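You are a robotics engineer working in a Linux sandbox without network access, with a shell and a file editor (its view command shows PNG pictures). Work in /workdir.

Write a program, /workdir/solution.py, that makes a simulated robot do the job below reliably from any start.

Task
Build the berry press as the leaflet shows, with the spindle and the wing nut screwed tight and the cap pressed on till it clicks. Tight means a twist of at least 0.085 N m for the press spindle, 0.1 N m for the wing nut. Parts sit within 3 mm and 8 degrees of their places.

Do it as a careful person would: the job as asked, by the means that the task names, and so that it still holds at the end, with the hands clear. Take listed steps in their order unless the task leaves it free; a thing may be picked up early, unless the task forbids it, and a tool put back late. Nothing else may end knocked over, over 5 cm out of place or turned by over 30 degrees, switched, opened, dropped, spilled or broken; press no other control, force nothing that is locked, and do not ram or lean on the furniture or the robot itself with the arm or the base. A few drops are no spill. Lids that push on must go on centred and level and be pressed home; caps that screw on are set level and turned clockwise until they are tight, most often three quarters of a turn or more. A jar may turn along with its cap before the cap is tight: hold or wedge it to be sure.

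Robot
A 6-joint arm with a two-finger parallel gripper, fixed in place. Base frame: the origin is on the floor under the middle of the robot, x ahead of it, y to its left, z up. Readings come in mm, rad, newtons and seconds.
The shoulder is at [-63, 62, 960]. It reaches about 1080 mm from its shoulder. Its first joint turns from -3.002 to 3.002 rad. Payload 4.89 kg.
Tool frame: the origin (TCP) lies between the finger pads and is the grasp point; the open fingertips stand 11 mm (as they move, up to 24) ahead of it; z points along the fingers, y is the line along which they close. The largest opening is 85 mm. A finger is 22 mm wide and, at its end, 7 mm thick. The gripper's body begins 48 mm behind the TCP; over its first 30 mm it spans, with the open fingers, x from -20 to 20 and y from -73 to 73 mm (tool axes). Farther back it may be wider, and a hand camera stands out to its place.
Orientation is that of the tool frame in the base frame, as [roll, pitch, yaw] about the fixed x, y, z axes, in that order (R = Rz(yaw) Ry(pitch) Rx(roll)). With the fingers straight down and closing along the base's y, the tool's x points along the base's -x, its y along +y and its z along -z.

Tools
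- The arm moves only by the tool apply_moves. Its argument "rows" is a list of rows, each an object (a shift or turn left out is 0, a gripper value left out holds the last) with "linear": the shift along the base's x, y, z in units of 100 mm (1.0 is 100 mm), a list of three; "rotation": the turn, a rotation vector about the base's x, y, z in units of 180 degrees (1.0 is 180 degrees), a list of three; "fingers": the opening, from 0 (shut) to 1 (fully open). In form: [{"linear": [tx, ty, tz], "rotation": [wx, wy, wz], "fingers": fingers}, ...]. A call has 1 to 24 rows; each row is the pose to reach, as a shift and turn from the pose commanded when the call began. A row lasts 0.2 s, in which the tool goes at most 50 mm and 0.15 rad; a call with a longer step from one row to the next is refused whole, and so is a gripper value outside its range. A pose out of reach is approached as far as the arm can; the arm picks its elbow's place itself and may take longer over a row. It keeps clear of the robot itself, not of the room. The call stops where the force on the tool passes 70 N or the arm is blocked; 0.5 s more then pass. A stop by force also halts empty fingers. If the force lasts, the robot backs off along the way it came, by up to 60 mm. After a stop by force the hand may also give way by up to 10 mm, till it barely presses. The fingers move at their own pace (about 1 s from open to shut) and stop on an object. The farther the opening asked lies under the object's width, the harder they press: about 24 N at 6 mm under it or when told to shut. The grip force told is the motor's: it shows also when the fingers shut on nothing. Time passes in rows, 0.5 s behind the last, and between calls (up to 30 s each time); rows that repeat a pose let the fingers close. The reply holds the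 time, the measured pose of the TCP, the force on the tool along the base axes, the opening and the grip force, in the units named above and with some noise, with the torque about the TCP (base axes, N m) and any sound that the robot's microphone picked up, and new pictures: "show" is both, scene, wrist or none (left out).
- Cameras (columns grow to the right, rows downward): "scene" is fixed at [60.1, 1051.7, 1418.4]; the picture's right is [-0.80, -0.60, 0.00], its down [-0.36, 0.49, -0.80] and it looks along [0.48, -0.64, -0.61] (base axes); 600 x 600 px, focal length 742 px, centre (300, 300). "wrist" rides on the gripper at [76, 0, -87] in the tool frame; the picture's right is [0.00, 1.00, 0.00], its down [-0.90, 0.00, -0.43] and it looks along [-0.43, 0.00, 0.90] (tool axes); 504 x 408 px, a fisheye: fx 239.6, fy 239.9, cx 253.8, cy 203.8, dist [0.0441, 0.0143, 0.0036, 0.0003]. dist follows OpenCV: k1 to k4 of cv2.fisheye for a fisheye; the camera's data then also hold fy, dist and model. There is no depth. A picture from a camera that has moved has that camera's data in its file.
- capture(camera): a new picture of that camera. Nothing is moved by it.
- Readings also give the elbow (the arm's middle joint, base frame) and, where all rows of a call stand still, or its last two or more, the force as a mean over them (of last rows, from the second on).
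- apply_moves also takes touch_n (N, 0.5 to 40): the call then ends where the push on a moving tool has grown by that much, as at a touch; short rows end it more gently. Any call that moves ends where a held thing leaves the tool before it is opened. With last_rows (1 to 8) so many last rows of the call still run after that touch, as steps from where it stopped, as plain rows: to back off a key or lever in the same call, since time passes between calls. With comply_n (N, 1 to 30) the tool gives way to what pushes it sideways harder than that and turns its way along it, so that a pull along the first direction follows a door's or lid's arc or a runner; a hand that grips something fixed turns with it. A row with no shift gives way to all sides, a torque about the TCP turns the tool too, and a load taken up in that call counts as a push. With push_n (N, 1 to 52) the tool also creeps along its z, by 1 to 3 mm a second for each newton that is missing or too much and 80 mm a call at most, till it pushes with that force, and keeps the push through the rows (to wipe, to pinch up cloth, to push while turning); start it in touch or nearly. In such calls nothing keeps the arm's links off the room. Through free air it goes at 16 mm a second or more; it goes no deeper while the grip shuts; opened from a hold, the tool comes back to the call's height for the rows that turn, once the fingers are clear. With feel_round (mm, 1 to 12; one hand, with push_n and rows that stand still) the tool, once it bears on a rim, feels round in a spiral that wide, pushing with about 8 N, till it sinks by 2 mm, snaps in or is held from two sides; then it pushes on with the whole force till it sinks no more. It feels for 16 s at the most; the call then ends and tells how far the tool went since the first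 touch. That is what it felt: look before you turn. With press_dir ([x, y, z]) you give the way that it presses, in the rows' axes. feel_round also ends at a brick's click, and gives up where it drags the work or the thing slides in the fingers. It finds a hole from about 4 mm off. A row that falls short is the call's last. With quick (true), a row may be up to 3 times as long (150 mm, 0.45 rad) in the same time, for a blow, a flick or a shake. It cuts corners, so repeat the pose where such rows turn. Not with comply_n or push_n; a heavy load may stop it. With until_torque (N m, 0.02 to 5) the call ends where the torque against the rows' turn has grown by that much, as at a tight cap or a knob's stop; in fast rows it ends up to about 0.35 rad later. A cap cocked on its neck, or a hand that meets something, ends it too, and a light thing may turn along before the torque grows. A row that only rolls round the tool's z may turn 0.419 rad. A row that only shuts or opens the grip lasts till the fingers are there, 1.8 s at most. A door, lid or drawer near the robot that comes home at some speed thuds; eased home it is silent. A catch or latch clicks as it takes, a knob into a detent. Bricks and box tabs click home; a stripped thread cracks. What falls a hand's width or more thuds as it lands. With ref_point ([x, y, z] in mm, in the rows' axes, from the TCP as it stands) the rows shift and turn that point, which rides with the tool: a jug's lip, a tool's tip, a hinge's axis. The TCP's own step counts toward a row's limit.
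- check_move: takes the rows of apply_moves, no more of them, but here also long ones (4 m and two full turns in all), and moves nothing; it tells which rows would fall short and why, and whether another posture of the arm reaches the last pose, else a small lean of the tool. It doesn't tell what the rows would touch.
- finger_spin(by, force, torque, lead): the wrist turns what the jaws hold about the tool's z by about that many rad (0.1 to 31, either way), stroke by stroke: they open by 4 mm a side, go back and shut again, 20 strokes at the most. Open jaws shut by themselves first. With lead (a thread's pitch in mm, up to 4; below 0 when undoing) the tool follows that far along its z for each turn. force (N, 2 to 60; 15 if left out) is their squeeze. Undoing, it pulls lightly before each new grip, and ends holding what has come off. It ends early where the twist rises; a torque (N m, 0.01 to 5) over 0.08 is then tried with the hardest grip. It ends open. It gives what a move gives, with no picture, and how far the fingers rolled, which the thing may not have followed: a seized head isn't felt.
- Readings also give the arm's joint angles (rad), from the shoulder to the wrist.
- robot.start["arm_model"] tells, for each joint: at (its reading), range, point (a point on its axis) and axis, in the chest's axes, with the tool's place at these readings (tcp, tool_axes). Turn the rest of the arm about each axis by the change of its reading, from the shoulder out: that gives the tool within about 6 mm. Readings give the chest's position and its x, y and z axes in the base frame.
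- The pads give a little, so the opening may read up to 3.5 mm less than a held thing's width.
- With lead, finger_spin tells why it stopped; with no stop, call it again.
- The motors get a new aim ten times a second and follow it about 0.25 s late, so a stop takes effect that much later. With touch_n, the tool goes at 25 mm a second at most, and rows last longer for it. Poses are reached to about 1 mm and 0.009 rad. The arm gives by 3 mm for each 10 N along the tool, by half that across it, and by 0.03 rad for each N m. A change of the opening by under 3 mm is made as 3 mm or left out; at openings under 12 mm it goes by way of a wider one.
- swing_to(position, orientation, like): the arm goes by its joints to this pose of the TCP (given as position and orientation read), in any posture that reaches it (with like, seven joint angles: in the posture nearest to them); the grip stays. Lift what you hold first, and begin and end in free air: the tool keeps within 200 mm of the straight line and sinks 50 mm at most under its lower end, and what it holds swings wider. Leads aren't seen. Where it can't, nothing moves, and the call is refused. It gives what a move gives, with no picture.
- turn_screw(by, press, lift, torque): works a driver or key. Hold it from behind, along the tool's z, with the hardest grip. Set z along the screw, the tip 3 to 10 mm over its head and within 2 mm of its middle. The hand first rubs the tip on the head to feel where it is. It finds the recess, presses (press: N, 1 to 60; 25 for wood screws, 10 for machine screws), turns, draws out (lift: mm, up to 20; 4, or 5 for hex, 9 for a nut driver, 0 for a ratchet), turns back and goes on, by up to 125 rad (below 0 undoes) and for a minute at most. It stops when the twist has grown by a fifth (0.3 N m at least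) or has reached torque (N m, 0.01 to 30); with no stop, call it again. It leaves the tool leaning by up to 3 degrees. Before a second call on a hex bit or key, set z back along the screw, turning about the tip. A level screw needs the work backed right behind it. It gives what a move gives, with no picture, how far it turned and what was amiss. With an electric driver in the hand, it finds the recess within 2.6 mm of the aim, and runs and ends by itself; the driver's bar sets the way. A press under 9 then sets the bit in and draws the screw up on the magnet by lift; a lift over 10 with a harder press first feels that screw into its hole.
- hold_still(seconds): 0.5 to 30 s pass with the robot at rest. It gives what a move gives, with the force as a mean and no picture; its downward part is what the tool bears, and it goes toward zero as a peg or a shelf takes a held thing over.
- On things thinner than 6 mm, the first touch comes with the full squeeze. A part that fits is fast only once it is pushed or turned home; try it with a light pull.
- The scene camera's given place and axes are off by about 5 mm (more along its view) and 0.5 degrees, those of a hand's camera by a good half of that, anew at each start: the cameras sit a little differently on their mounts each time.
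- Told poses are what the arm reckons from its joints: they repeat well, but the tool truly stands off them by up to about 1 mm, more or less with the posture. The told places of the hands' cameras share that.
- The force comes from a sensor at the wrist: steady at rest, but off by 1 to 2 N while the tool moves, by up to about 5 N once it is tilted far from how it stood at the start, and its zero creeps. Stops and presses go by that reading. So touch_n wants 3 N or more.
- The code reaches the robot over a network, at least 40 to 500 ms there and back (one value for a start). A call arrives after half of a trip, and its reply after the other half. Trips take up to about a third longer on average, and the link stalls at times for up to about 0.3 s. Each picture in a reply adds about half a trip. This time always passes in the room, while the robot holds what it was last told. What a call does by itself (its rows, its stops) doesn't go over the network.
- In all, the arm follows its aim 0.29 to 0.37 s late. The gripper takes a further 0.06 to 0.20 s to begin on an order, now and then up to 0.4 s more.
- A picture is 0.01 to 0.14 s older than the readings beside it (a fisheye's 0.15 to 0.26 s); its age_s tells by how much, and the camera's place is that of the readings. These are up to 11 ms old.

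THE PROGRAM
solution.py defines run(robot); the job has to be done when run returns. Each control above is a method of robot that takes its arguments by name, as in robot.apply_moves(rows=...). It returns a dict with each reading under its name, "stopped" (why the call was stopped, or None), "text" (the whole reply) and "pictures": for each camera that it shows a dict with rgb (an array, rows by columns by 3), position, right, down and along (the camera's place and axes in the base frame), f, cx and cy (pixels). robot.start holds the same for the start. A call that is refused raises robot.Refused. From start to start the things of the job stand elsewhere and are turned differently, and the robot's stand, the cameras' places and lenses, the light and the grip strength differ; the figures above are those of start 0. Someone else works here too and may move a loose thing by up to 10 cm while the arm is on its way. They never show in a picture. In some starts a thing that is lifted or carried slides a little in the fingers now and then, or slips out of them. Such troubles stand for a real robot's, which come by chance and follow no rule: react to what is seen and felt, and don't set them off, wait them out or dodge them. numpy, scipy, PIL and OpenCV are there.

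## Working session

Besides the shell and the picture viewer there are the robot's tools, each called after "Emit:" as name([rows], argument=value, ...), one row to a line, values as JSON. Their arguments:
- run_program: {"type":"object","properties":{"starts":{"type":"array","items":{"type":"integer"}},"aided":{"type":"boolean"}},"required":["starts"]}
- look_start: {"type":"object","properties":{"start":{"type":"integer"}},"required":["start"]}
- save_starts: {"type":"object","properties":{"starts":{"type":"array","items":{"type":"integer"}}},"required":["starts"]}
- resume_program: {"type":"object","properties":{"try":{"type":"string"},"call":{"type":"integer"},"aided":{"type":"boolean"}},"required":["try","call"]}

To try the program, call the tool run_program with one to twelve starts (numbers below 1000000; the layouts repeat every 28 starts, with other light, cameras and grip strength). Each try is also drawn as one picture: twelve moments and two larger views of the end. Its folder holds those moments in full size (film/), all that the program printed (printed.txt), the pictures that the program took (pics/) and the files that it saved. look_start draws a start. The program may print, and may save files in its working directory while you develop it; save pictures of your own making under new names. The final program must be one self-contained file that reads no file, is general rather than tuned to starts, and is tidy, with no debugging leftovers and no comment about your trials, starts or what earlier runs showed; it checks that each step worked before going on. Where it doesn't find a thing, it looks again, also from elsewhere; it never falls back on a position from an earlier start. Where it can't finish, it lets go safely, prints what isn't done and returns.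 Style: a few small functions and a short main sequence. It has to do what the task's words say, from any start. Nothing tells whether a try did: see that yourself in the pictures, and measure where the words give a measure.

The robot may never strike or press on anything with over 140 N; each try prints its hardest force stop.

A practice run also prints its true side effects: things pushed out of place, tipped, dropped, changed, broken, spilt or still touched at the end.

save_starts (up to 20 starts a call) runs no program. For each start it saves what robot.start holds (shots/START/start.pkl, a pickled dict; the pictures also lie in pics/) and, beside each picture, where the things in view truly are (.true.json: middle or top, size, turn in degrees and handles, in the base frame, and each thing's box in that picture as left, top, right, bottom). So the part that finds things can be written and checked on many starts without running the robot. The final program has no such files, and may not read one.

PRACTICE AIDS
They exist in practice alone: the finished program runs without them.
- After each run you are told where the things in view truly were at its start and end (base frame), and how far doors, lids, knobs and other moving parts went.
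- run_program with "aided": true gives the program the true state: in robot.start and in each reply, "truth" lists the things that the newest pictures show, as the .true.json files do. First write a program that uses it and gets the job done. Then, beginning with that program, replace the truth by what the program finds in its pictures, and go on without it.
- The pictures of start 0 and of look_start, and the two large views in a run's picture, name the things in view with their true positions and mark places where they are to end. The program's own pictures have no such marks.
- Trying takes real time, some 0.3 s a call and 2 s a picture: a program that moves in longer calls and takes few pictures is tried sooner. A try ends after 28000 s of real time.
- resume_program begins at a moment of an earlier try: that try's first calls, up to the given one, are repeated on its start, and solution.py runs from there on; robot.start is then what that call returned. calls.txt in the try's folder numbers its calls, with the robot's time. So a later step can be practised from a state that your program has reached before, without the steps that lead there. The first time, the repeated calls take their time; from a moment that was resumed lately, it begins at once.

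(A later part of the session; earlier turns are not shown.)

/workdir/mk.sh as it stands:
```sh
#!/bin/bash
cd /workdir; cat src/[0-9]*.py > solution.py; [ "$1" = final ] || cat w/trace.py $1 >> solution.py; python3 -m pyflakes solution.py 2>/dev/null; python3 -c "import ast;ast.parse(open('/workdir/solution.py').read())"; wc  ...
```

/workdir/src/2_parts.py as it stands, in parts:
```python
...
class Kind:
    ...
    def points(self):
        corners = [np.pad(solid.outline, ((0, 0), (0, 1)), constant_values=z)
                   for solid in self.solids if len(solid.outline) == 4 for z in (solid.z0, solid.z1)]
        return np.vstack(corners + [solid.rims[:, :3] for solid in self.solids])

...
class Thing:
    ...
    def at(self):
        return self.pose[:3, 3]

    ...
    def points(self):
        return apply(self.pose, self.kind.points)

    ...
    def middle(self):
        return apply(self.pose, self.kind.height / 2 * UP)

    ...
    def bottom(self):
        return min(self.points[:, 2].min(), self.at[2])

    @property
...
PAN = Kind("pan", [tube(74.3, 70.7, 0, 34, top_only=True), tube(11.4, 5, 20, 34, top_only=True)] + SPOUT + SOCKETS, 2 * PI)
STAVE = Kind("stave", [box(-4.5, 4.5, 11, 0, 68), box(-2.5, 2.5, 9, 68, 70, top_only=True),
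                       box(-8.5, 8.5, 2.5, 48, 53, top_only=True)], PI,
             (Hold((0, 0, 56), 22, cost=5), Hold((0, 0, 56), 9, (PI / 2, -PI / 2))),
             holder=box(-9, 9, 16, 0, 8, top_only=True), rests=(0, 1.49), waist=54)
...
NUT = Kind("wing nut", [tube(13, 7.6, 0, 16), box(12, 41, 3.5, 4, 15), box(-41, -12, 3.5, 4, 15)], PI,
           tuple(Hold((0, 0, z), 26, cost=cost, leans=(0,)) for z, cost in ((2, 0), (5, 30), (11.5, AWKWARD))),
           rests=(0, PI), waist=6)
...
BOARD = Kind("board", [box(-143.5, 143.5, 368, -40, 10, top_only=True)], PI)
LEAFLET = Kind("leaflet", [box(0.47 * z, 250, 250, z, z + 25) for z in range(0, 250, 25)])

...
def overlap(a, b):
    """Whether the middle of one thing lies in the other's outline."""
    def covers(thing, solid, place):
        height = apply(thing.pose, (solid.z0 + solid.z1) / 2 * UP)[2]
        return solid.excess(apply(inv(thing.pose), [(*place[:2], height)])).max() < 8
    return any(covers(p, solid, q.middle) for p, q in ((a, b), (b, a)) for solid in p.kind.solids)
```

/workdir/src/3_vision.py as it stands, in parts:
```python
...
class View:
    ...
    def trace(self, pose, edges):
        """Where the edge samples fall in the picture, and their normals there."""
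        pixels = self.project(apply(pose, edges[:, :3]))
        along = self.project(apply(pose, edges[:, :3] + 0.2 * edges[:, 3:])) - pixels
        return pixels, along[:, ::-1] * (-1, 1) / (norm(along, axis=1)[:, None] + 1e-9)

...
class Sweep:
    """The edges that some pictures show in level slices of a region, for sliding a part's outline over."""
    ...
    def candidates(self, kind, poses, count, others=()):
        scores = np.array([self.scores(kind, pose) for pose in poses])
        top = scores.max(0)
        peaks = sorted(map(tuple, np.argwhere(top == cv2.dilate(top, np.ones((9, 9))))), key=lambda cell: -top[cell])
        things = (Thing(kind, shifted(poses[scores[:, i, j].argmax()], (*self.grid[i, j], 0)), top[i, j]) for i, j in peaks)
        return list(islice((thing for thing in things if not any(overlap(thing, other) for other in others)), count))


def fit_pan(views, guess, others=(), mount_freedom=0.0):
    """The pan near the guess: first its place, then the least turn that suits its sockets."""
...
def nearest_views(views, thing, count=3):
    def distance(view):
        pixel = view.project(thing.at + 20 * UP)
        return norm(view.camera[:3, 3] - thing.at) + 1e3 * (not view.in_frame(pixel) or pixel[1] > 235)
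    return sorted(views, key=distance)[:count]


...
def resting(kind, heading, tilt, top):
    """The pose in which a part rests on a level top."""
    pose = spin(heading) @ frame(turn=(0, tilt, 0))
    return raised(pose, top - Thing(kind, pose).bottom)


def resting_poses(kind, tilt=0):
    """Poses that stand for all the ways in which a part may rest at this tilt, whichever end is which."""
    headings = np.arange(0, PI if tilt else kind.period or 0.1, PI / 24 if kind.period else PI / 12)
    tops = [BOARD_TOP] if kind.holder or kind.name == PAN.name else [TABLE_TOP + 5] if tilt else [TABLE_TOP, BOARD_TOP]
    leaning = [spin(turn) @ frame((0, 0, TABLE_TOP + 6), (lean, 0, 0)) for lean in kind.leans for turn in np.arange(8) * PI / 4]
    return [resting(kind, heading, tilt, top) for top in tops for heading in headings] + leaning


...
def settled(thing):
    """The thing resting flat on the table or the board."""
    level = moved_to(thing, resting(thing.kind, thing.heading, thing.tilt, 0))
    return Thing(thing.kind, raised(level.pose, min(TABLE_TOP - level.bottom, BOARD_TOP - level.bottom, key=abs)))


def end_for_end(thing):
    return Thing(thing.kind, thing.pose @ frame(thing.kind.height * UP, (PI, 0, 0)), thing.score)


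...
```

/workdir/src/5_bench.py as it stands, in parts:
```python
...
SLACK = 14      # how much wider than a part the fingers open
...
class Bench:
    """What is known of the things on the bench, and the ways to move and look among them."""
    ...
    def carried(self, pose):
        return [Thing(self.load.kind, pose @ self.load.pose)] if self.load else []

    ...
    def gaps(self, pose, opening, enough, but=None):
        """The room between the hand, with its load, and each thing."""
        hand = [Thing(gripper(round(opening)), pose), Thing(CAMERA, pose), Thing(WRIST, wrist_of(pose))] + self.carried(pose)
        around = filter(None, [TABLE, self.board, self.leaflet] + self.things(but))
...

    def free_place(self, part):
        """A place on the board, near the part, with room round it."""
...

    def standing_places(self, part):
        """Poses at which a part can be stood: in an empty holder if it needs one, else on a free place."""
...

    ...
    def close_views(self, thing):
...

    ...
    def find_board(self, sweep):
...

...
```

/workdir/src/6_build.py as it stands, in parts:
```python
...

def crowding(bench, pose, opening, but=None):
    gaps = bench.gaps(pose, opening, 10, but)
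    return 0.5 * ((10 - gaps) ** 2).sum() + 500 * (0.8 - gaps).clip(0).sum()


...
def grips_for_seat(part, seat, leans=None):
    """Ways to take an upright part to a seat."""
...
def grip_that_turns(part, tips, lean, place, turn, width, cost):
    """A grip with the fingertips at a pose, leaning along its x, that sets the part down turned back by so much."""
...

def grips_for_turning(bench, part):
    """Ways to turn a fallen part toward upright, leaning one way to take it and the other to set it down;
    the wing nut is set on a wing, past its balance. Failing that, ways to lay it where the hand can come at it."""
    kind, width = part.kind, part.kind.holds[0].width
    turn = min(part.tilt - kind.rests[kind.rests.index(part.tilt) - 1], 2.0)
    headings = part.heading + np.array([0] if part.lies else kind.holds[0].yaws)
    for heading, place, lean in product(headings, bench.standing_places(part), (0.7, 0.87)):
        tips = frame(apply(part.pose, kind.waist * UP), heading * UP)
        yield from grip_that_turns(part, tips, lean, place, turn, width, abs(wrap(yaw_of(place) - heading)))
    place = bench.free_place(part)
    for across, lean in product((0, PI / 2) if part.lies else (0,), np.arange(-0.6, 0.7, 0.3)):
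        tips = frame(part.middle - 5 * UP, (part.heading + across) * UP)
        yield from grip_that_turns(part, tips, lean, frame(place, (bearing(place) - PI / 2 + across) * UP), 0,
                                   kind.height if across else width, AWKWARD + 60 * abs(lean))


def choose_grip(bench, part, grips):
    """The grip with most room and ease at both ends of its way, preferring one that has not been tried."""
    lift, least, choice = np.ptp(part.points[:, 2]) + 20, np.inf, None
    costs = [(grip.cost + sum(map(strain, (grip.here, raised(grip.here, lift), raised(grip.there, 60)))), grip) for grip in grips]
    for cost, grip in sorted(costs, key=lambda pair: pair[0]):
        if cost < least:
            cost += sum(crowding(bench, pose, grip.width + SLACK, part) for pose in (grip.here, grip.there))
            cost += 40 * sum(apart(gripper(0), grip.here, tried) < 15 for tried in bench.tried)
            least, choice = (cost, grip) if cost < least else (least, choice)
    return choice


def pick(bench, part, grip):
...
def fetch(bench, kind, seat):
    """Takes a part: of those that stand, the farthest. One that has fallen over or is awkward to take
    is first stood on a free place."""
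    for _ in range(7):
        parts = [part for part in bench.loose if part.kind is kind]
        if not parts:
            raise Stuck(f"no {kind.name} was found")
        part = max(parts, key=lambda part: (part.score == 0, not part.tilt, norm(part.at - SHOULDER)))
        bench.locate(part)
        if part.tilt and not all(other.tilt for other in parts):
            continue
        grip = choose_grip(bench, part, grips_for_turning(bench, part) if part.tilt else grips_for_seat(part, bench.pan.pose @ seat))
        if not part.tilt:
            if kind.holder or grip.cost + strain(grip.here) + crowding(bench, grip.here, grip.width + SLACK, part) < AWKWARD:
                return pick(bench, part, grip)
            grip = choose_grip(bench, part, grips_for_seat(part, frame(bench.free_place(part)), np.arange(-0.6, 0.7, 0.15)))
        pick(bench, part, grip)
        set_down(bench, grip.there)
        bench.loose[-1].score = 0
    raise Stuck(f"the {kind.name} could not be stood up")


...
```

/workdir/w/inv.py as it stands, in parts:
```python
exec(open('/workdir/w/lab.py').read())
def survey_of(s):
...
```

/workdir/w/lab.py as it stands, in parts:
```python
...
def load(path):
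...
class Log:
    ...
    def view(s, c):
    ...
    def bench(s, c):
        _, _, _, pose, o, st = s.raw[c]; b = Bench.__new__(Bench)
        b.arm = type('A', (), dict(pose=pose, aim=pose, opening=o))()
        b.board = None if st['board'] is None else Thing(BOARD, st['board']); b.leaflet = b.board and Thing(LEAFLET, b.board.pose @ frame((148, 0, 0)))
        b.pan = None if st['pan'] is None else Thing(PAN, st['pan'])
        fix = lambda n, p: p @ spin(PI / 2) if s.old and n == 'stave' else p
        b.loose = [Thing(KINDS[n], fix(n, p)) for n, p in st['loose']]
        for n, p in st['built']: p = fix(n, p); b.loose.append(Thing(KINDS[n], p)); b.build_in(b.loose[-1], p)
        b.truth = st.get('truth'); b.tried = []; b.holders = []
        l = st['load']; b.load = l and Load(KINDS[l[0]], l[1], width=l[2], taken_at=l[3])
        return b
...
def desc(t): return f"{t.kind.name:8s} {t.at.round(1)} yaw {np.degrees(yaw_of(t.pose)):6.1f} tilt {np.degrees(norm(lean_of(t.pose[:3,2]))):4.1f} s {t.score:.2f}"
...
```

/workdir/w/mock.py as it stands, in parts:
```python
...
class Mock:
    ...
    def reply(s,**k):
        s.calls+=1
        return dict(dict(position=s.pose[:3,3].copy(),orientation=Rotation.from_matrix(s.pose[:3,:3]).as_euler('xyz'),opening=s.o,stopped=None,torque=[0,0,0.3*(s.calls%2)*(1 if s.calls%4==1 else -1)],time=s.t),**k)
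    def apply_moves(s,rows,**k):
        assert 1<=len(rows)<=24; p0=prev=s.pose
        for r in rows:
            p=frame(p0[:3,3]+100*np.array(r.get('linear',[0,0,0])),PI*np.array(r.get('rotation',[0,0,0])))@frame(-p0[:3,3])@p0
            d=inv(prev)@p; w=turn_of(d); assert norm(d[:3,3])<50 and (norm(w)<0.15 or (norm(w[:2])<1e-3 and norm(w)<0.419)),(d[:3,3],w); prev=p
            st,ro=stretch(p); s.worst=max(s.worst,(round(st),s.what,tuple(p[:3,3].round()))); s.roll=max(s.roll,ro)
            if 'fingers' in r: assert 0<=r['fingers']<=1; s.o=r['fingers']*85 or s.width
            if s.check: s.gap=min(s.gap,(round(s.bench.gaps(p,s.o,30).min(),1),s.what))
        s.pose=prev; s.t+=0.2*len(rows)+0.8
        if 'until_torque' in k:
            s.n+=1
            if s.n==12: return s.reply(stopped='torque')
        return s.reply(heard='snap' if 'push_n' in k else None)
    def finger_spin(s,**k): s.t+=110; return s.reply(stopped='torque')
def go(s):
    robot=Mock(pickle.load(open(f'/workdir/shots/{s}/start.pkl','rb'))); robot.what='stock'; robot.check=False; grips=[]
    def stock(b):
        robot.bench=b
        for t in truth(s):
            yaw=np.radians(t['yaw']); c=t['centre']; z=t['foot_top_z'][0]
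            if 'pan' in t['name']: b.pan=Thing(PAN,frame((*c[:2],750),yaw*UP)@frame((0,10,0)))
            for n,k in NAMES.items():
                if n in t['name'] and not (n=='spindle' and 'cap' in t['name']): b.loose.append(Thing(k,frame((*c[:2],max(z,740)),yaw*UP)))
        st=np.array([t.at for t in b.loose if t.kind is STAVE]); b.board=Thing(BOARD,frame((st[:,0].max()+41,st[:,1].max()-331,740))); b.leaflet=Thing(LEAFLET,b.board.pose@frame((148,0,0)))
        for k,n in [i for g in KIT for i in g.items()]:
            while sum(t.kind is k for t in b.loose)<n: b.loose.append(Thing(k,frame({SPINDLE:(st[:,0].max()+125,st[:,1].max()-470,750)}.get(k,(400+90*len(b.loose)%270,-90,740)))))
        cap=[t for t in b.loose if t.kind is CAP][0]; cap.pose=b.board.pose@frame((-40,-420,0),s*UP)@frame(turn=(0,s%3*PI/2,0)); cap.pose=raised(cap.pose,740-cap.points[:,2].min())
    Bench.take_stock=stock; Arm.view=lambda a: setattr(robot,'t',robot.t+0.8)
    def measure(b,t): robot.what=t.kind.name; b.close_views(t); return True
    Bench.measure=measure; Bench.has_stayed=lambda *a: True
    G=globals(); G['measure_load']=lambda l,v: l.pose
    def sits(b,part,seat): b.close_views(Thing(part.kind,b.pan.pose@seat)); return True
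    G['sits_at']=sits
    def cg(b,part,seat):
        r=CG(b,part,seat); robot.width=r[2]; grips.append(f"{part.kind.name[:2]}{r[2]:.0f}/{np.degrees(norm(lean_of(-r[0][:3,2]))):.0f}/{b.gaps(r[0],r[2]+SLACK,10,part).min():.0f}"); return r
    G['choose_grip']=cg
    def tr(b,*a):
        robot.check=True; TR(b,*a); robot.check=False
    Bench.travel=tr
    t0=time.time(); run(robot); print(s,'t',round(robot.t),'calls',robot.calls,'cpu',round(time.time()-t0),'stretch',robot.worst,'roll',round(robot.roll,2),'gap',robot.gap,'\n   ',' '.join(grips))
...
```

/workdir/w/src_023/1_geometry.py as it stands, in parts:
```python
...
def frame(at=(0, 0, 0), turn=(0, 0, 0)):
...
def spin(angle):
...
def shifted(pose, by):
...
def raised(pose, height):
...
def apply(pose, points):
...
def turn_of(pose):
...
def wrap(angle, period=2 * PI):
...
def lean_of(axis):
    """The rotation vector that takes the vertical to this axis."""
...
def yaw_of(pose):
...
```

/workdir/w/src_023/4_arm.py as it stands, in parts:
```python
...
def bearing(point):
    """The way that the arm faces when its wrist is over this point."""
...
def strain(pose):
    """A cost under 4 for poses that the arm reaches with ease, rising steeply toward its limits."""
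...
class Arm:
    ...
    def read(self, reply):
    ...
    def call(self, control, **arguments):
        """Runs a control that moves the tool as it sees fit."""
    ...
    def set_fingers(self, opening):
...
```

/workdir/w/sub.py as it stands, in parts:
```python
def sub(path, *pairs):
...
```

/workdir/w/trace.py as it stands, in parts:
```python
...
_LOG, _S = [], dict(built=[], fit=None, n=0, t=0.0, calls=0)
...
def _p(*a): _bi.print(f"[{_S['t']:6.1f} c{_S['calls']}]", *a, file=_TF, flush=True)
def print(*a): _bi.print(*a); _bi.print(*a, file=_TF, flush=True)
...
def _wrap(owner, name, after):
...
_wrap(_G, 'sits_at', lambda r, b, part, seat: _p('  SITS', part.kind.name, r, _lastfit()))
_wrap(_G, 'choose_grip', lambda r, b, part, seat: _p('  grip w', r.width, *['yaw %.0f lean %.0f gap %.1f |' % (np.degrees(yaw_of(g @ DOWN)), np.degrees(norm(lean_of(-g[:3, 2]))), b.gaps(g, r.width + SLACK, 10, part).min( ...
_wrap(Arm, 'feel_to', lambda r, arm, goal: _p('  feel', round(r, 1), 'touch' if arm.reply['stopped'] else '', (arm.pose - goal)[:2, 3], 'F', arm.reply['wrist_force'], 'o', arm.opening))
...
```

View /workdir/w/a.png

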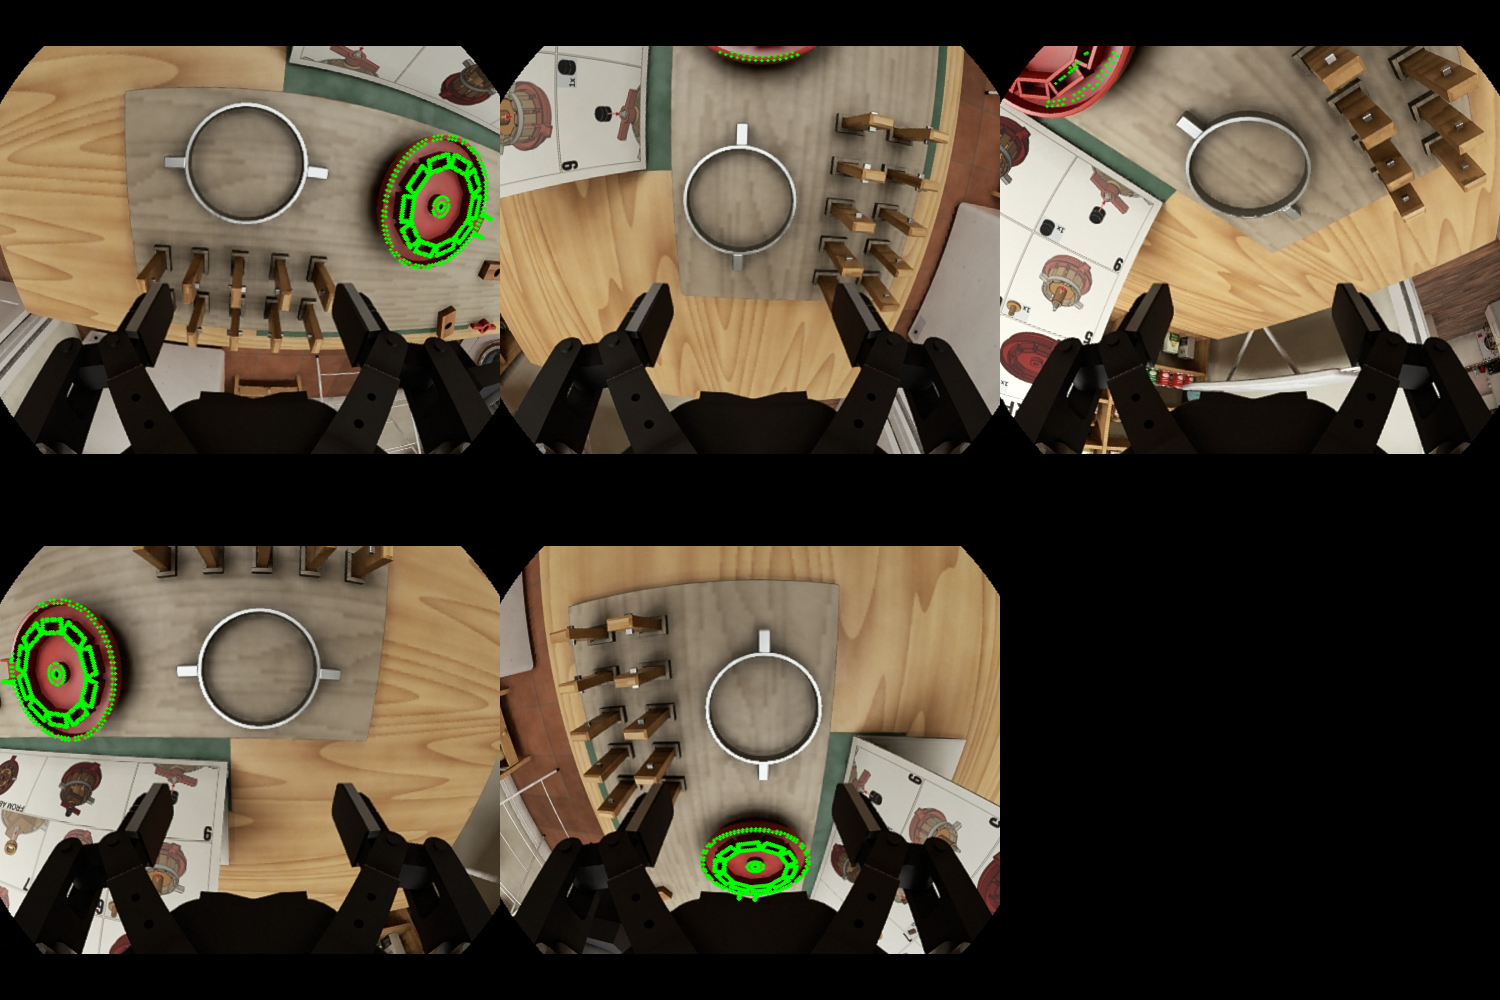

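```bash
cd /workdir; cat > w/e1.py <<'E'
from sub import sub
sub('/workdir/src/2_parts.py',("        return self.points[:, 2].min()\n","        return min(self.points[:, 2].min(), self.at[2])\n"))
E
cd w; python3 e1.py; cat > t1.py <<'E'
from lab import *
for r in sys.argv[1:]:
    L=Log(r); true=[L.raw[c][5]['pan'] for c in L.ids if L.raw[c][5]['pan'] is not None][0][:3,3]; L.mount=np.eye(4)
    V=[L.view(c) for c in L.ids[:11]]; sw=Sweep(V,*WORK_AREA); b=Bench.__new__(Bench); b.find_board(sw)
    cs=sw.candidates(PAN, resting_poses(PAN), 12, [b.leaflet])
    fs=[fit_pan(nearest_views(V,c),c) for c in cs]
    ok=lambda t: norm(t.at[:2]-true[:2])<25
    print(r,'sweep true %.2f (#%d) false %.2f'%(max([c.score for c in cs if ok(c)]+[0]),[ok(c) for c in cs+[Thing(PAN,frame(true))]].index(True),max([c.score for c in cs if not ok(c)]+[0])),
      '| fit true %.2f false %.2f'%(max([c.score for c in fs if ok(c)]+[0]),max([c.score for c in fs if not ok(c)]+[0])),flush=True)
E
ls ../runs | grep -E "^02[0-3]_" | OMP_NUM_THREADS=1 timeout 570 xargs -P2 -n14 python3 t1.py
```

```text
020_start10 sweep true 0.46 (#0) false 0.14 | fit true 0.24 false 0.02
022_start23 sweep true 0.52 (#0) false 0.16 | fit true 0.30 false 0.05
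020_start11 sweep true 0.53 (#0) false 0.17 | fit true 0.36 false 0.05
023_start29 sweep true 0.58 (#0) false 0.18 | fit true 0.49 false 0.07
020_start19 sweep true 0.57 (#0) false 0.16 | fit true 0.44 false 0.04
023_start33 sweep true 0.53 (#0) false 0.14 | fit true 0.36 false 0.04
020_start20 sweep true 0.55 (#0) false 0.16 | fit true 0.37 false 0.03
023_start34 sweep true 0.56 (#0) false 0.17 | fit true 0.40 false 0.03
020_start22 sweep true 0.47 (#0) false 0.16 | fit true 0.27 false 0.02
023_start35 sweep true 0.00 (#12) false 0.16 | fit true 0.00 false 0.05
020_start4 sweep true 0.42 (#0) false 0.12 | fit true 0.26 false 0.03
023_start37 sweep true 0.51 (#0) false 0.15 | fit true 0.33 false 0.06
021_start15 sweep true 0.44 (#0) false 0.16 | fit true 0.27 false 0.02
023_start40 sweep true 0.53 (#0) false 0.14 | fit true 0.36 false 0.02
021_start21 sweep true 0.58 (#0) false 0.19 | fit true 0.41 false 0.04
023_start41 sweep true 0.56 (#0) false 0.18 | fit true 0.40 false 0.04
021_start22 sweep true 0.47 (#0) false 0.17 | fit true 0.31 false 0.02
023_start42 sweep true 0.43 (#0) false 0.16 | fit true 0.25 false 0.02
021_start26 sweep true 0.44 (#0) false 0.15 | fit true 0.29 false 0.02
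023_start44 sweep true 0.56 (#0) false 0.15 | fit true 0.42 false 0.02
021_start3 sweep true 0.26 (#0) false 0.15 | fit true 0.28 false 0.03
023_start45 sweep true 0.23 (#0) false 0.15 | fit true 0.34 false 0.06
021_start8 sweep true 0.54 (#0) false 0.19 | fit true 0.40 false 0.05
023_start52 sweep true 0.55 (#0) false 0.18 | fit true 0.40 false 0.03
022_start2 sweep true 0.56 (#0) false 0.15 | fit true 0.39 false 0.06
023_start53 sweep true 0.51 (#0) false 0.17 | fit true 0.32 false 0.03
022_start22 sweep true 0.48 (#0) false 0.15 | fit true 0.32 false 0.02
```

```bash
cd /workdir/w; cat > t1.py <<'E'
from lab import *
for r in sys.argv[1:]:
    L=Log(r); true=[L.raw[c][5]['pan'] for c in L.ids if L.raw[c][5]['pan'] is not None][0][:3,3]; L.mount=np.eye(4)
    V=[L.view(c) for c in L.ids[:11]]; sw=Sweep(V,*WORK_AREA); b=Bench.__new__(Bench); b.find_board(sw); print(r,true,desc(b.board))
    for c in sw.candidates(PAN, resting_poses(PAN), 3): print('  ',desc(c), overlap(c,b.leaflet), c.middle, b.leaflet.middle)
E
python3 t1.py 023_start35 021_start3 023_start45
```

```text
023_start35 [536.24 499.8  749.95] board    [474.4 467.5 740. ] yaw   -0.2 tilt  0.0 s 0.39
   pan      [534. 498. 750.] yaw   60.0 tilt  0.0 s 0.56 True [534.  498.  769.5] [622.38 467.02 865.  ]
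   pan      [534. 702. 750.] yaw    0.0 tilt  0.0 s 0.16 False [534.  702.  769.5] [622.38 467.02 865.  ]
   pan      [530. 682. 750.] yaw  120.0 tilt  0.0 s 0.14 False [530.  682.  769.5] [622.38 467.02 865.  ]
021_start3 [543.91 615.13 749.55] board    [477.1 565.4 740. ] yaw   -0.2 tilt  0.0 s 0.23
   pan      [544. 614. 750.] yaw   52.5 tilt  0.0 s 0.48 True [544.  614.  769.5] [625.08 564.88 865.  ]
   pan      [536. 630. 750.] yaw -112.5 tilt  0.0 s 0.26 False [536.  630.  769.5] [625.08 564.88 865.  ]
   pan      [546. 596. 750.] yaw   37.5 tilt  0.0 s 0.24 False [546.  596.  769.5] [625.08 564.88 865.  ]
023_start45 [648.67 416.36 749.85] board    [572.4 418.8 740. ] yaw   -0.1 tilt  0.0 s 0.28
   pan      [648. 414. 750.] yaw   45.0 tilt  0.0 s 0.47 True [648.  414.  769.5] [720.45 418.54 865.  ]
   pan      [634. 400. 750.] yaw   -7.5 tilt  0.0 s 0.23 False [634.  400.  769.5] [720.45 418.54 865.  ]
   pan      [620. 676. 750.] yaw  -75.0 tilt  0.0 s 0.15 False [620.  676.  769.5] [720.45 418.54 865.  ]
```

```bash
cd /workdir; cat > w/e1.py <<'E'
from sub import sub
sub('/workdir/src/2_parts.py',("box(0.47 * z, 250, 250, z, z + 25)","box(0.47 * z - 125, 125, 250, z, z + 25)"))
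sub('/workdir/src/5_bench.py',("frame((148, 0, 0))","frame((273, 0, 0))"))
sub('/workdir/w/lab.py',("frame((148, 0, 0))","frame((273, 0, 0))"))
sub('/workdir/w/mock.py',("frame((148,0,0))","frame((273,0,0))"),
 ("robot.width=r[2]; grips.append(f\"{part.kind.name[:2]}{r[2]:.0f}/{np.degrees(norm(lean_of(-r[0][:3,2]))):.0f}/{b.gaps(r[0],r[2]+SLACK,10,part).min():.0f}\")",
  "robot.width=r.width; grips.append(f\"{part.kind.name[:2]}{r.width:.0f}/{np.degrees(norm(lean_of(-r.here[:3,2]))):.0f}/{b.gaps(r.here,r.width+SLACK,10,part).min():.0f}\")"),
 ("yaw*UP)))\n        st=","(yaw+(k is STAVE)*PI/2)*UP)))\n        st="),
 ("    Bench.take_stock=stock;","""        b.holders=[Thing(p.kind,p.pose) for p in b.loose if p.kind.holder]
        if s%2: nut=[t for t in b.loose if t.kind is NUT][0]; nut.pose=end_for_end(nut).pose
        sv=[t for t in b.loose if t.kind is STAVE][s%10]; sv.pose=shifted(resting(STAVE,s*1.3,1.49,750),(sv.at[0]+30,sv.at[1]-60,0))
    def loc(b,t):
        robot.what=t.kind.name; t.pose=settled(t).pose if t.score==0 else t.pose; t.score=1; b.close_views(t)
    Bench.locate=loc
    Bench.take_stock=stock;"""),
 ("        return s.reply(heard=","        if k.get('touch_n',0)>5: return s.reply(stopped='touch')\n        return s.reply(heard="))
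E
cd w; python3 e1.py; python3 t1.py 023_start35 | head -2; (python3 mock.py 0 3 5 9 & python3 mock.py 1 14 24 27; wait) 2>&1 | cut -c1-330
```

```text
023_start35 [536.24 499.8  749.95] board    [474.4 467.5 740. ] yaw   -0.2 tilt  0.0 s 0.39
   pan      [534. 498. 750.] yaw   60.0 tilt  0.0 s 0.56 False [534.  498.  769.5] [747.38 466.57 865.  ]
Stopped: the stave could not be stood up. Not done: stave, hoop, spindle, plate, block, block, washer, wing nut, cap.
0 t 503 calls 197 cpu 17 stretch (793, 'stave', (np.float64(450.0), np.float64(794.0), np.float64(885.0))) roll 1.7 gap (np.float64(9.3), 'stave') 
    st9/0/10 st9/0/10 st9/0/10 st9/0/10 st9/0/10 st9/0/10 st9/0/10 st9/0/10 st9/0/10 st22/17/3 st70/0/6 st70/17/6 st70/0/6 st70/17/6 st22/17/3 st22/17/3
Traceback (most recent call last):
  File "/workdir/w/mock.py", line 69, in <module>
    for s in sys.argv[1:]: go(int(s))
                           ~~^^^^^^^^
  File "/workdir/w/mock.py", line 67, in go
    t0=time.time(); run(robot); print(s,'t',round(robot.t),'calls',robot.calls,'cpu',round(time.time()-t0),'stretch',robot.worst,'roll',round(robot.roll,2),'gap',robot.gap,'\n   ',' '.join(grips))
                    ~~~^^^^^^^
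  File "<string>", line 1202, in run
  File "<string>", line 1175, in install
  File "<string>", line 1100, in screw_spindle
  File "<string>", line 1091, in start_thread
KeyError: 'wrist_force'
Stopped: the stave could not be stood up. Not done: stave, hoop, spindle, plate, block, block, washer, wing nut, cap.
1 t 507 calls 201 cpu 16 stretch (795, 'stave', (np.float64(414.0), np.float64(829.0), np.float64(795.0))) roll 1.85 gap (np.float64(8.4), 'stave') 
    st22/23/10 st22/23/10 st22/23/10 st9/11/10 st9/0/10 st9/0/10 st9/0/10 st9/0/10 st9/0/10 st70/0/7 st70/0/7 st70/17/6 st22/0/4 st70/0/7 st70/17/6 st70/17/6
Traceback (most recent call last):
  File "/workdir/w/mock.py", line 69, in <module>
    for s in sys.argv[1:]: go(int(s))
                           ~~^^^^^^^^
  File "/workdir/w/mock.py", line 67, in go
    t0=time.time(); run(robot); print(s,'t',round(robot.t),'calls',robot.calls,'cpu',round(time.time()-t0),'stretch',robot.worst,'roll',round(robot.roll,2),'gap',robot.gap,'\n   ',' '.join(grips))
                    ~~~^^^^^^^
  File "<string>", line 1202, in run
  File "<string>", line 1175, in install
  File "<string>", line 1100, in screw_spindle
  File "<string>", line 1091, in start_thread
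KeyError: 'wrist_force'
```

```bash
cd /workdir/w; sed -i 's/torque=\[0,0,0.3/wrist_force=[0,0,0],torque=[0,0,0.3/' mock.py; cat > t1.py <<'E'
import sys; args=sys.argv[1:]; sys.argv=sys.argv[:1]
exec(open('mock.py').read())
CG0=CG; N=[0]
def CG(b,part,grips):
    grips=list(grips)
    if part.tilt and N[0]<2:
        N[0]+=1
        rows=[(g.cost,strain(g.here),strain(raised(g.here,30)),strain(raised(g.there,60)),crowding(b,g.here,g.width+SLACK,part),crowding(b,g.there,g.width+SLACK,part)) for g in grips if g.cost<AWKWARD]
        print(part.at, np.degrees(part.heading)); print(np.array(sorted(rows,key=sum)[:4]).round())
        g=[g for g in grips if g.cost<AWKWARD][np.argmin([sum(r) for r in rows])]; print(b.gaps(g.here,36,10,part), b.gaps(g.there,36,10,part)); print(g.here,g.there)
    return CG0(b,part,grips)
go(0)
E
python3 t1.py | cut -c1-200
```

```text
[443.  690.  754.6] 0.0
[[    2.  1219.  1405.     0. 11705.     0.]
 [    2.  1219.  1405.     1. 11705.     0.]
 [    2.  1219.  1405.     2. 11705.     0.]
 [    2.  1219.  1405.     2. 11705.     0.]]
[ 10.    2.8 -21.5  10.    5.8  10.   10.   10.   10.   10.   10.   10. ] [10 10 10 10 10 10 10 10 10 10 10 10]
[[  0.8   0.   -0.6 512. ]
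 [  0.   -1.    0.  690. ]
 [ -0.6  -0.   -0.8 777. ]
 [  0.    0.    0.    1. ]] [[  0.   -1.    0.  415.7]
 [ -0.7  -0.   -0.7 586.7]
 [  0.7   0.   -0.7 820.6]
 [  0.    0.    0.    1. ]]
[520.5 572.5 754.6] -52.046695966794175
[[   1.    2.    2.    0. 6658.    0.]
 [   1.    2.    2.    1. 6658.    0.]
 [   2.    2.    2.    2. 6658.    0.]
 [   2.    2.    2.    2. 6658.    0.]]
[ 10.    2.8  10.  -12.   10.   10.   10.   10.   10.   10.   10.   10. ] [10 10 10 10 10 10 10 10 10 10 10 10]
[[  0.5  -0.8  -0.4 563. ]
 [ -0.6  -0.6   0.5 518.1]
 [ -0.6  -0.   -0.8 777. ]
 [  0.    0.    0.    1. ]] [[  0.   -1.    0.  415.7]
 [ -0.7  -0.   -0.7 586.7]
 [  0.7   0.   -0.7 820.6]
 [  0.    0.    0.    1. ]]
Stopped: the stave could not be stood up. Not done: stave, hoop, spindle, plate, block, block, washer, wing nut, cap.
0 t 503 calls 197 cpu 18 stretch (793, 'stave', (np.float64(450.0), np.float64(794.0), np.float64(885.0))) roll 1.7 gap (np.float64(9.3), 'stave') 
    st9/0/10 st9/0/10 st9/0/10 st9/0/10 st9/0/10 st9/0/10 st9/0/10 st9/0/10 st9/0/10 st22/17/3 st70/0/6 st70/17/6 st70/0/6 st70/17/6 st22/17/3 st22/17/3
```

```bash
cd /workdir; cat > w/e1.py <<'E'
from sub import sub
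sub('/workdir/src/6_build.py',
('''def crowding(bench, pose, opening, but=None):
    gaps = bench.gaps(pose, opening, 10, but)
    return 0.5 * ((10 - gaps) ** 2).sum() + 500 * (0.8 - gaps).clip(0).sum()
''','''def crowding(bench, part, pose, width):
    """A cost for how near the open hand comes to other things than the part."""
    gaps = bench.gaps(pose, width + SLACK, 10, part)
    return 0.5 * ((10 - gaps) ** 2).sum() + 500 * (0.8 - gaps).clip(0).sum()


def awkwardness(bench, part, grip):
    return grip.cost + strain(grip.here) + crowding(bench, part, grip.here, grip.width)
'''),
('''def grips_for_turning(bench, part):
    """Ways to turn a fallen part toward upright, leaning one way to take it and the other to set it down;
    the wing nut is set on a wing, past its balance. Failing that, ways to lay it where the hand can come at it."""
    kind, width = part.kind, part.kind.holds[0].width
    turn = min(part.tilt - kind.rests[kind.rests.index(part.tilt) - 1], 2.0)
    headings = part.heading + np.array([0] if part.lies else kind.holds[0].yaws)
    for heading, place, lean in product(headings, bench.standing_places(part), (0.7, 0.87)):
        tips = frame(apply(part.pose, kind.waist * UP), heading * UP)
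        yield from grip_that_turns(part, tips, lean, place, turn, width, abs(wrap(yaw_of(place) - heading)))
    place = bench.free_place(part)
    for across, lean in product((0, PI / 2) if part.lies else (0,), np.arange(-0.6, 0.7, 0.3)):
        tips = frame(part.middle - 5 * UP, (part.heading + across) * UP)
        yield from grip_that_turns(part, tips, lean, frame(place, (bearing(place) - PI / 2 + across) * UP), 0,
                                   kind.height if across else width, AWKWARD + 60 * abs(lean))
''','''def grips_for_turning(part, places):
    """Ways to turn a fallen part toward upright, leaning one way to take it and the other to set it down.
    The wing nut can't turn far enough for that: it is set on a wing, past its balance."""
    kind, hold = part.kind, part.kind.holds[0]
    turn = min(part.tilt - kind.rests[kind.rests.index(part.tilt) - 1], 2.0)
    for yaw, place, lean in product([0] if part.lies else hold.yaws, places, (0.7, 0.87)):
        tips = frame(apply(part.pose, kind.waist * UP), (part.heading + yaw) * UP)
        yield from grip_that_turns(part, tips, lean, place, turn, hold.width, norm(turn_of(inv(place) @ tips)))


def grips_for_laying(bench, part):
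    """Ways to lay a fallen part on a free place, pointing so that the hand can come at it to turn it."""
    def ease(place):
        laid = Thing(part.kind, place @ resting(part.kind, 0, part.tilt, 0))
        return min(awkwardness(bench, part, grip) for grip in islice(grips_for_turning(laid, [place]), 4))

    free, width = bench.free_place(part), part.kind.holds[0].width
    place = min((frame(free, yaw * UP) for yaw in ANY_YAW), key=ease)
    for across, lean in product((0, PI / 2) if part.lies else (0,), np.arange(-0.6, 0.7, 0.3)):
        tips = frame(part.middle - 5 * UP, (part.heading + across) * UP)
        yield from grip_that_turns(part, tips, lean, place @ spin(across), 0,
                                   part.kind.height if across else width, 60 * abs(lean))
'''),
("crowding(bench, pose, grip.width + SLACK, part) for pose","crowding(bench, part, pose, grip.width) for pose"),
('''        grip = choose_grip(bench, part, grips_for_turning(bench, part) if part.tilt else grips_for_seat(part, bench.pan.pose @ seat))
        if not part.tilt:
            if kind.holder or grip.cost + strain(grip.here) + crowding(bench, grip.here, grip.width + SLACK, part) < AWKWARD:
                return pick(bench, part, grip)
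            grip''','''        if part.tilt:
            grip = choose_grip(bench, part, grips_for_turning(part, bench.standing_places(part)))
            if awkwardness(bench, part, grip) > AWKWARD:
                grip = choose_grip(bench, part, grips_for_laying(bench, part))
        else:
            grip = choose_grip(bench, part, grips_for_seat(part, bench.pan.pose @ seat))
            if kind.holder or awkwardness(bench, part, grip) < AWKWARD:
                return pick(bench, part, grip)
            grip'''))
sub('/workdir/w/trace.py',("crowding(b, r.here, r.width + SLACK, part)","crowding(b, part, r.here, r.width)"))
sub('/workdir/w/mock.py',("def cg(b,part,seat):\n        r=CG(b,part,seat);","def cg(b,part,seat):\n        r=CG(b,part,seat); grips.append('*'*bool(part.tilt));"))
E
cd w; python3 e1.py; (python3 mock.py 0 3 5 9 & python3 mock.py 1 14 24 27; wait) 2>&1 | sed 's/np.float64//g; s/  */ /g' | cut -c1-420
```

```text
The press is built.
1 t 1081 calls 383 cpu 22 stretch (801, 'hoop', ((583.0), (786.0), (882.0))) roll 2.61 gap ((2.9), 'stave') 
 st22/23/10 st22/23/10 st22/23/10 st9/11/10 st9/0/10 st9/0/10 st9/0/10 st9/0/10 st9/0/10 * st22/40/3 * st70/0/7 * st22/40/3 st9/11/10 ho12/0/3 sp14/0/10 pl30/0/10 bl28/0/3 bl28/0/3 wa28/0/3 * wi26/50/2 wi26/0/3 * ca22/40/4 ca22/0/7
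The press is built.
14 t 1101 calls 391 cpu 26 stretch (795, 'stave', ((320.0), (855.0), (922.0))) roll 2.56 gap ((-2.3), 'stave') 
 st22/23/10 st22/23/10 st22/11/10 st9/11/10 st9/0/10 st9/0/10 st9/0/10 st9/0/10 st9/0/10 * st22/40/-27 * st22/17/-4 * st22/50/2 st9/0/10 ho12/0/3 sp14/0/10 pl30/0/10 bl28/0/3 bl28/0/3 wa28/0/3 wi26/0/3 * ca22/50/2 * ca22/40/4 * ca22/0/7 * ca22/50/3 ca22/0/7
Stopped: the wing nut did not come tight. Not done: wing nut, cap.
24 t 1047 calls 390 cpu 22 stretch (794, 'stave', ((435.0), (845.0), (921.0))) roll 2.77 gap ((-4.5), 'stave') 
 st22/11/10 st22/11/10 st9/11/10 st9/0/10 st9/0/10 st9/0/10 st9/0/10 st9/0/10 st9/0/10 * st22/40/-16 * st70/34/-2 * st22/40/3 st9/0/10 ho12/0/3 sp14/0/10 pl30/0/10 bl28/0/3 bl28/0/3 wa28/0/3 wi26/0/3
The press is built.
27 t 1014 calls 361 cpu 20 stretch (792, 'stave', ((526.0), (800.0), (922.0))) roll 2.34 gap ((2.7), 'stave') 
 st9/23/10 st9/11/10 st9/11/10 st9/0/10 st9/0/10 st9/0/10 st9/0/10 st9/0/10 st9/0/10 * st22/40/3 st9/0/10 ho12/0/3 sp14/0/10 pl30/0/10 bl28/0/3 bl28/0/3 wa28/0/3 * wi26/50/2 wi26/0/3 ca22/0/7
The press is built.
0 t 1010 calls 357 cpu 21 stretch (793, 'stave', ((450.0), (794.0), (885.0))) roll 2.35 gap ((2.2), 'stave') 
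 st9/0/10 st9/0/10 st9/0/10 st9/0/10 st9/0/10 st9/0/10 st9/0/10 st9/0/10 st9/0/10 * st22/40/-22 * st22/17/3 * st22/40/3 st9/0/10 ho12/0/3 sp14/0/10 pl30/0/10 bl28/0/3 bl28/0/3 wa28/0/3 wi26/0/3 ca22/0/7
The press is built.
3 t 1034 calls 365 cpu 21 stretch (801, 'hoop', ((583.0), (786.0), (882.0))) roll 2.59 gap ((9.4), 'stave') 
 st22/23/10 st22/23/10 st22/23/10 st22/11/10 st9/11/10 st9/0/10 st9/0/10 st9/0/10 st9/0/10 * st22/40/3 st9/0/10 ho12/0/3 sp14/0/10 pl30/0/10 bl28/0/3 bl28/0/3 wa28/23/1 * wi26/50/2 wi26/0/3 ca22/0/7
The press is built.
5 t 1135 calls 407 cpu 27 stretch (778, 'stave', ((530.0), (743.0), (832.0))) roll 2.46 gap ((8.3), 'cap') 
 st9/0/10 st9/0/10 st9/0/10 st9/0/10 st9/0/10 st9/0/10 st9/0/10 st9/0/10 st9/0/10 * st22/40/-46 * st70/34/3 * st22/40/0 * st70/0/7 * st22/40/3 st9/0/10 ho12/0/3 sp14/0/10 pl30/0/10 bl28/0/3 bl28/0/3 wa28/0/3 * wi26/50/2 wi26/0/3 * ca22/50/2 * ca22/40/4 * ca22/0/7 * ca22/50/3 ca22/0/7
Stopped: the wing nut did not come tight. Not done: wing nut, cap.
9 t 1082 calls 402 cpu 21 stretch (801, 'hoop', ((583.0), (786.0), (882.0))) roll 2.77 gap ((2.9), 'stave') 
 st22/23/10 st22/23/10 st22/23/10 st22/11/10 st9/11/10 st9/0/10 st9/0/10 st9/0/10 st9/0/10 * st22/40/-3 * st70/0/6 * st22/40/3 st9/11/10 ho12/0/3 sp14/0/10 pl30/0/10 bl28/0/3 bl28/0/3 wa28/0/3 * wi26/50/2 wi26/0/3
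```

```bash
cd /workdir; cat > w/drops.py <<'E'
_lu0, _seen, _drop = line_up, [], []
def line_up(bench, seat, period):
    name = bench.load.kind.name; _seen.append(name); n = _seen.count(name)
    if (name, n) in (('stave', 1), ('stave', 4), ('stave', 8), ('hoop', 1), ('plate', 1), ('block', 1), ('washer', 1), ('wing nut', 1), ('cap', 1)): _drop.append(bench)
    try: return _lu0(bench, seat, period)
    finally: _drop.clear()
_fo0 = Arm.follow
def _follow(arm, path, opening=None, **k):
    if not _drop: return _fo0(arm, path, opening, **k)
    b = _drop.pop(); rng = np.random.default_rng(int(abs(arm.pose[:3, 3]).sum() * 10))
    ok = [i for i, p in enumerate(path) if norm(b.carried(p)[0].at[:2] - b.pan.at[:2]) > 115 + 50 * (b.load.kind in (HOOP, PLATE))]
    i = int(rng.choice(ok)) if ok else 0; i = max(i - 2, 0)
    if i > 15: _fo0(arm, path[:i - 6]); path, i = path[i - 6:], 6
    rows = [dict(linear=list((p[:3, 3] - arm.aim[:3, 3]) / 100), rotation=list(turn_of(p @ inv(arm.aim)) / PI), **({'fingers': (b.load.width + 25) / 85} if j >= i else {})) for j, p in enumerate(path[:i + 4])]
    _p('FAULT drop False', b.load.kind.name, 'at', b.carried(path[min(i + 2, len(path) - 1)])[0].at.round())
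    arm.call('apply_moves', rows=rows); arm.set_fingers(0)
    return False
Arm.follow = _follow
def _truth(r, b, thing):
    for x in _S.get('truth') or []:
        if thing.kind.name in x['name'] and norm(thing.middle - x['centre']) < 40 and (x['tilt'] > 5 or thing.tilt): _p('  truth', x['centre'], 'yaw', x['yaw'], 'tilt', x['tilt'], 'mine', thing.middle.round(1))
_wrap(Bench, 'locate', _truth)
E
./mk.sh w/drops.py
```

```text
1322 solution.py
```

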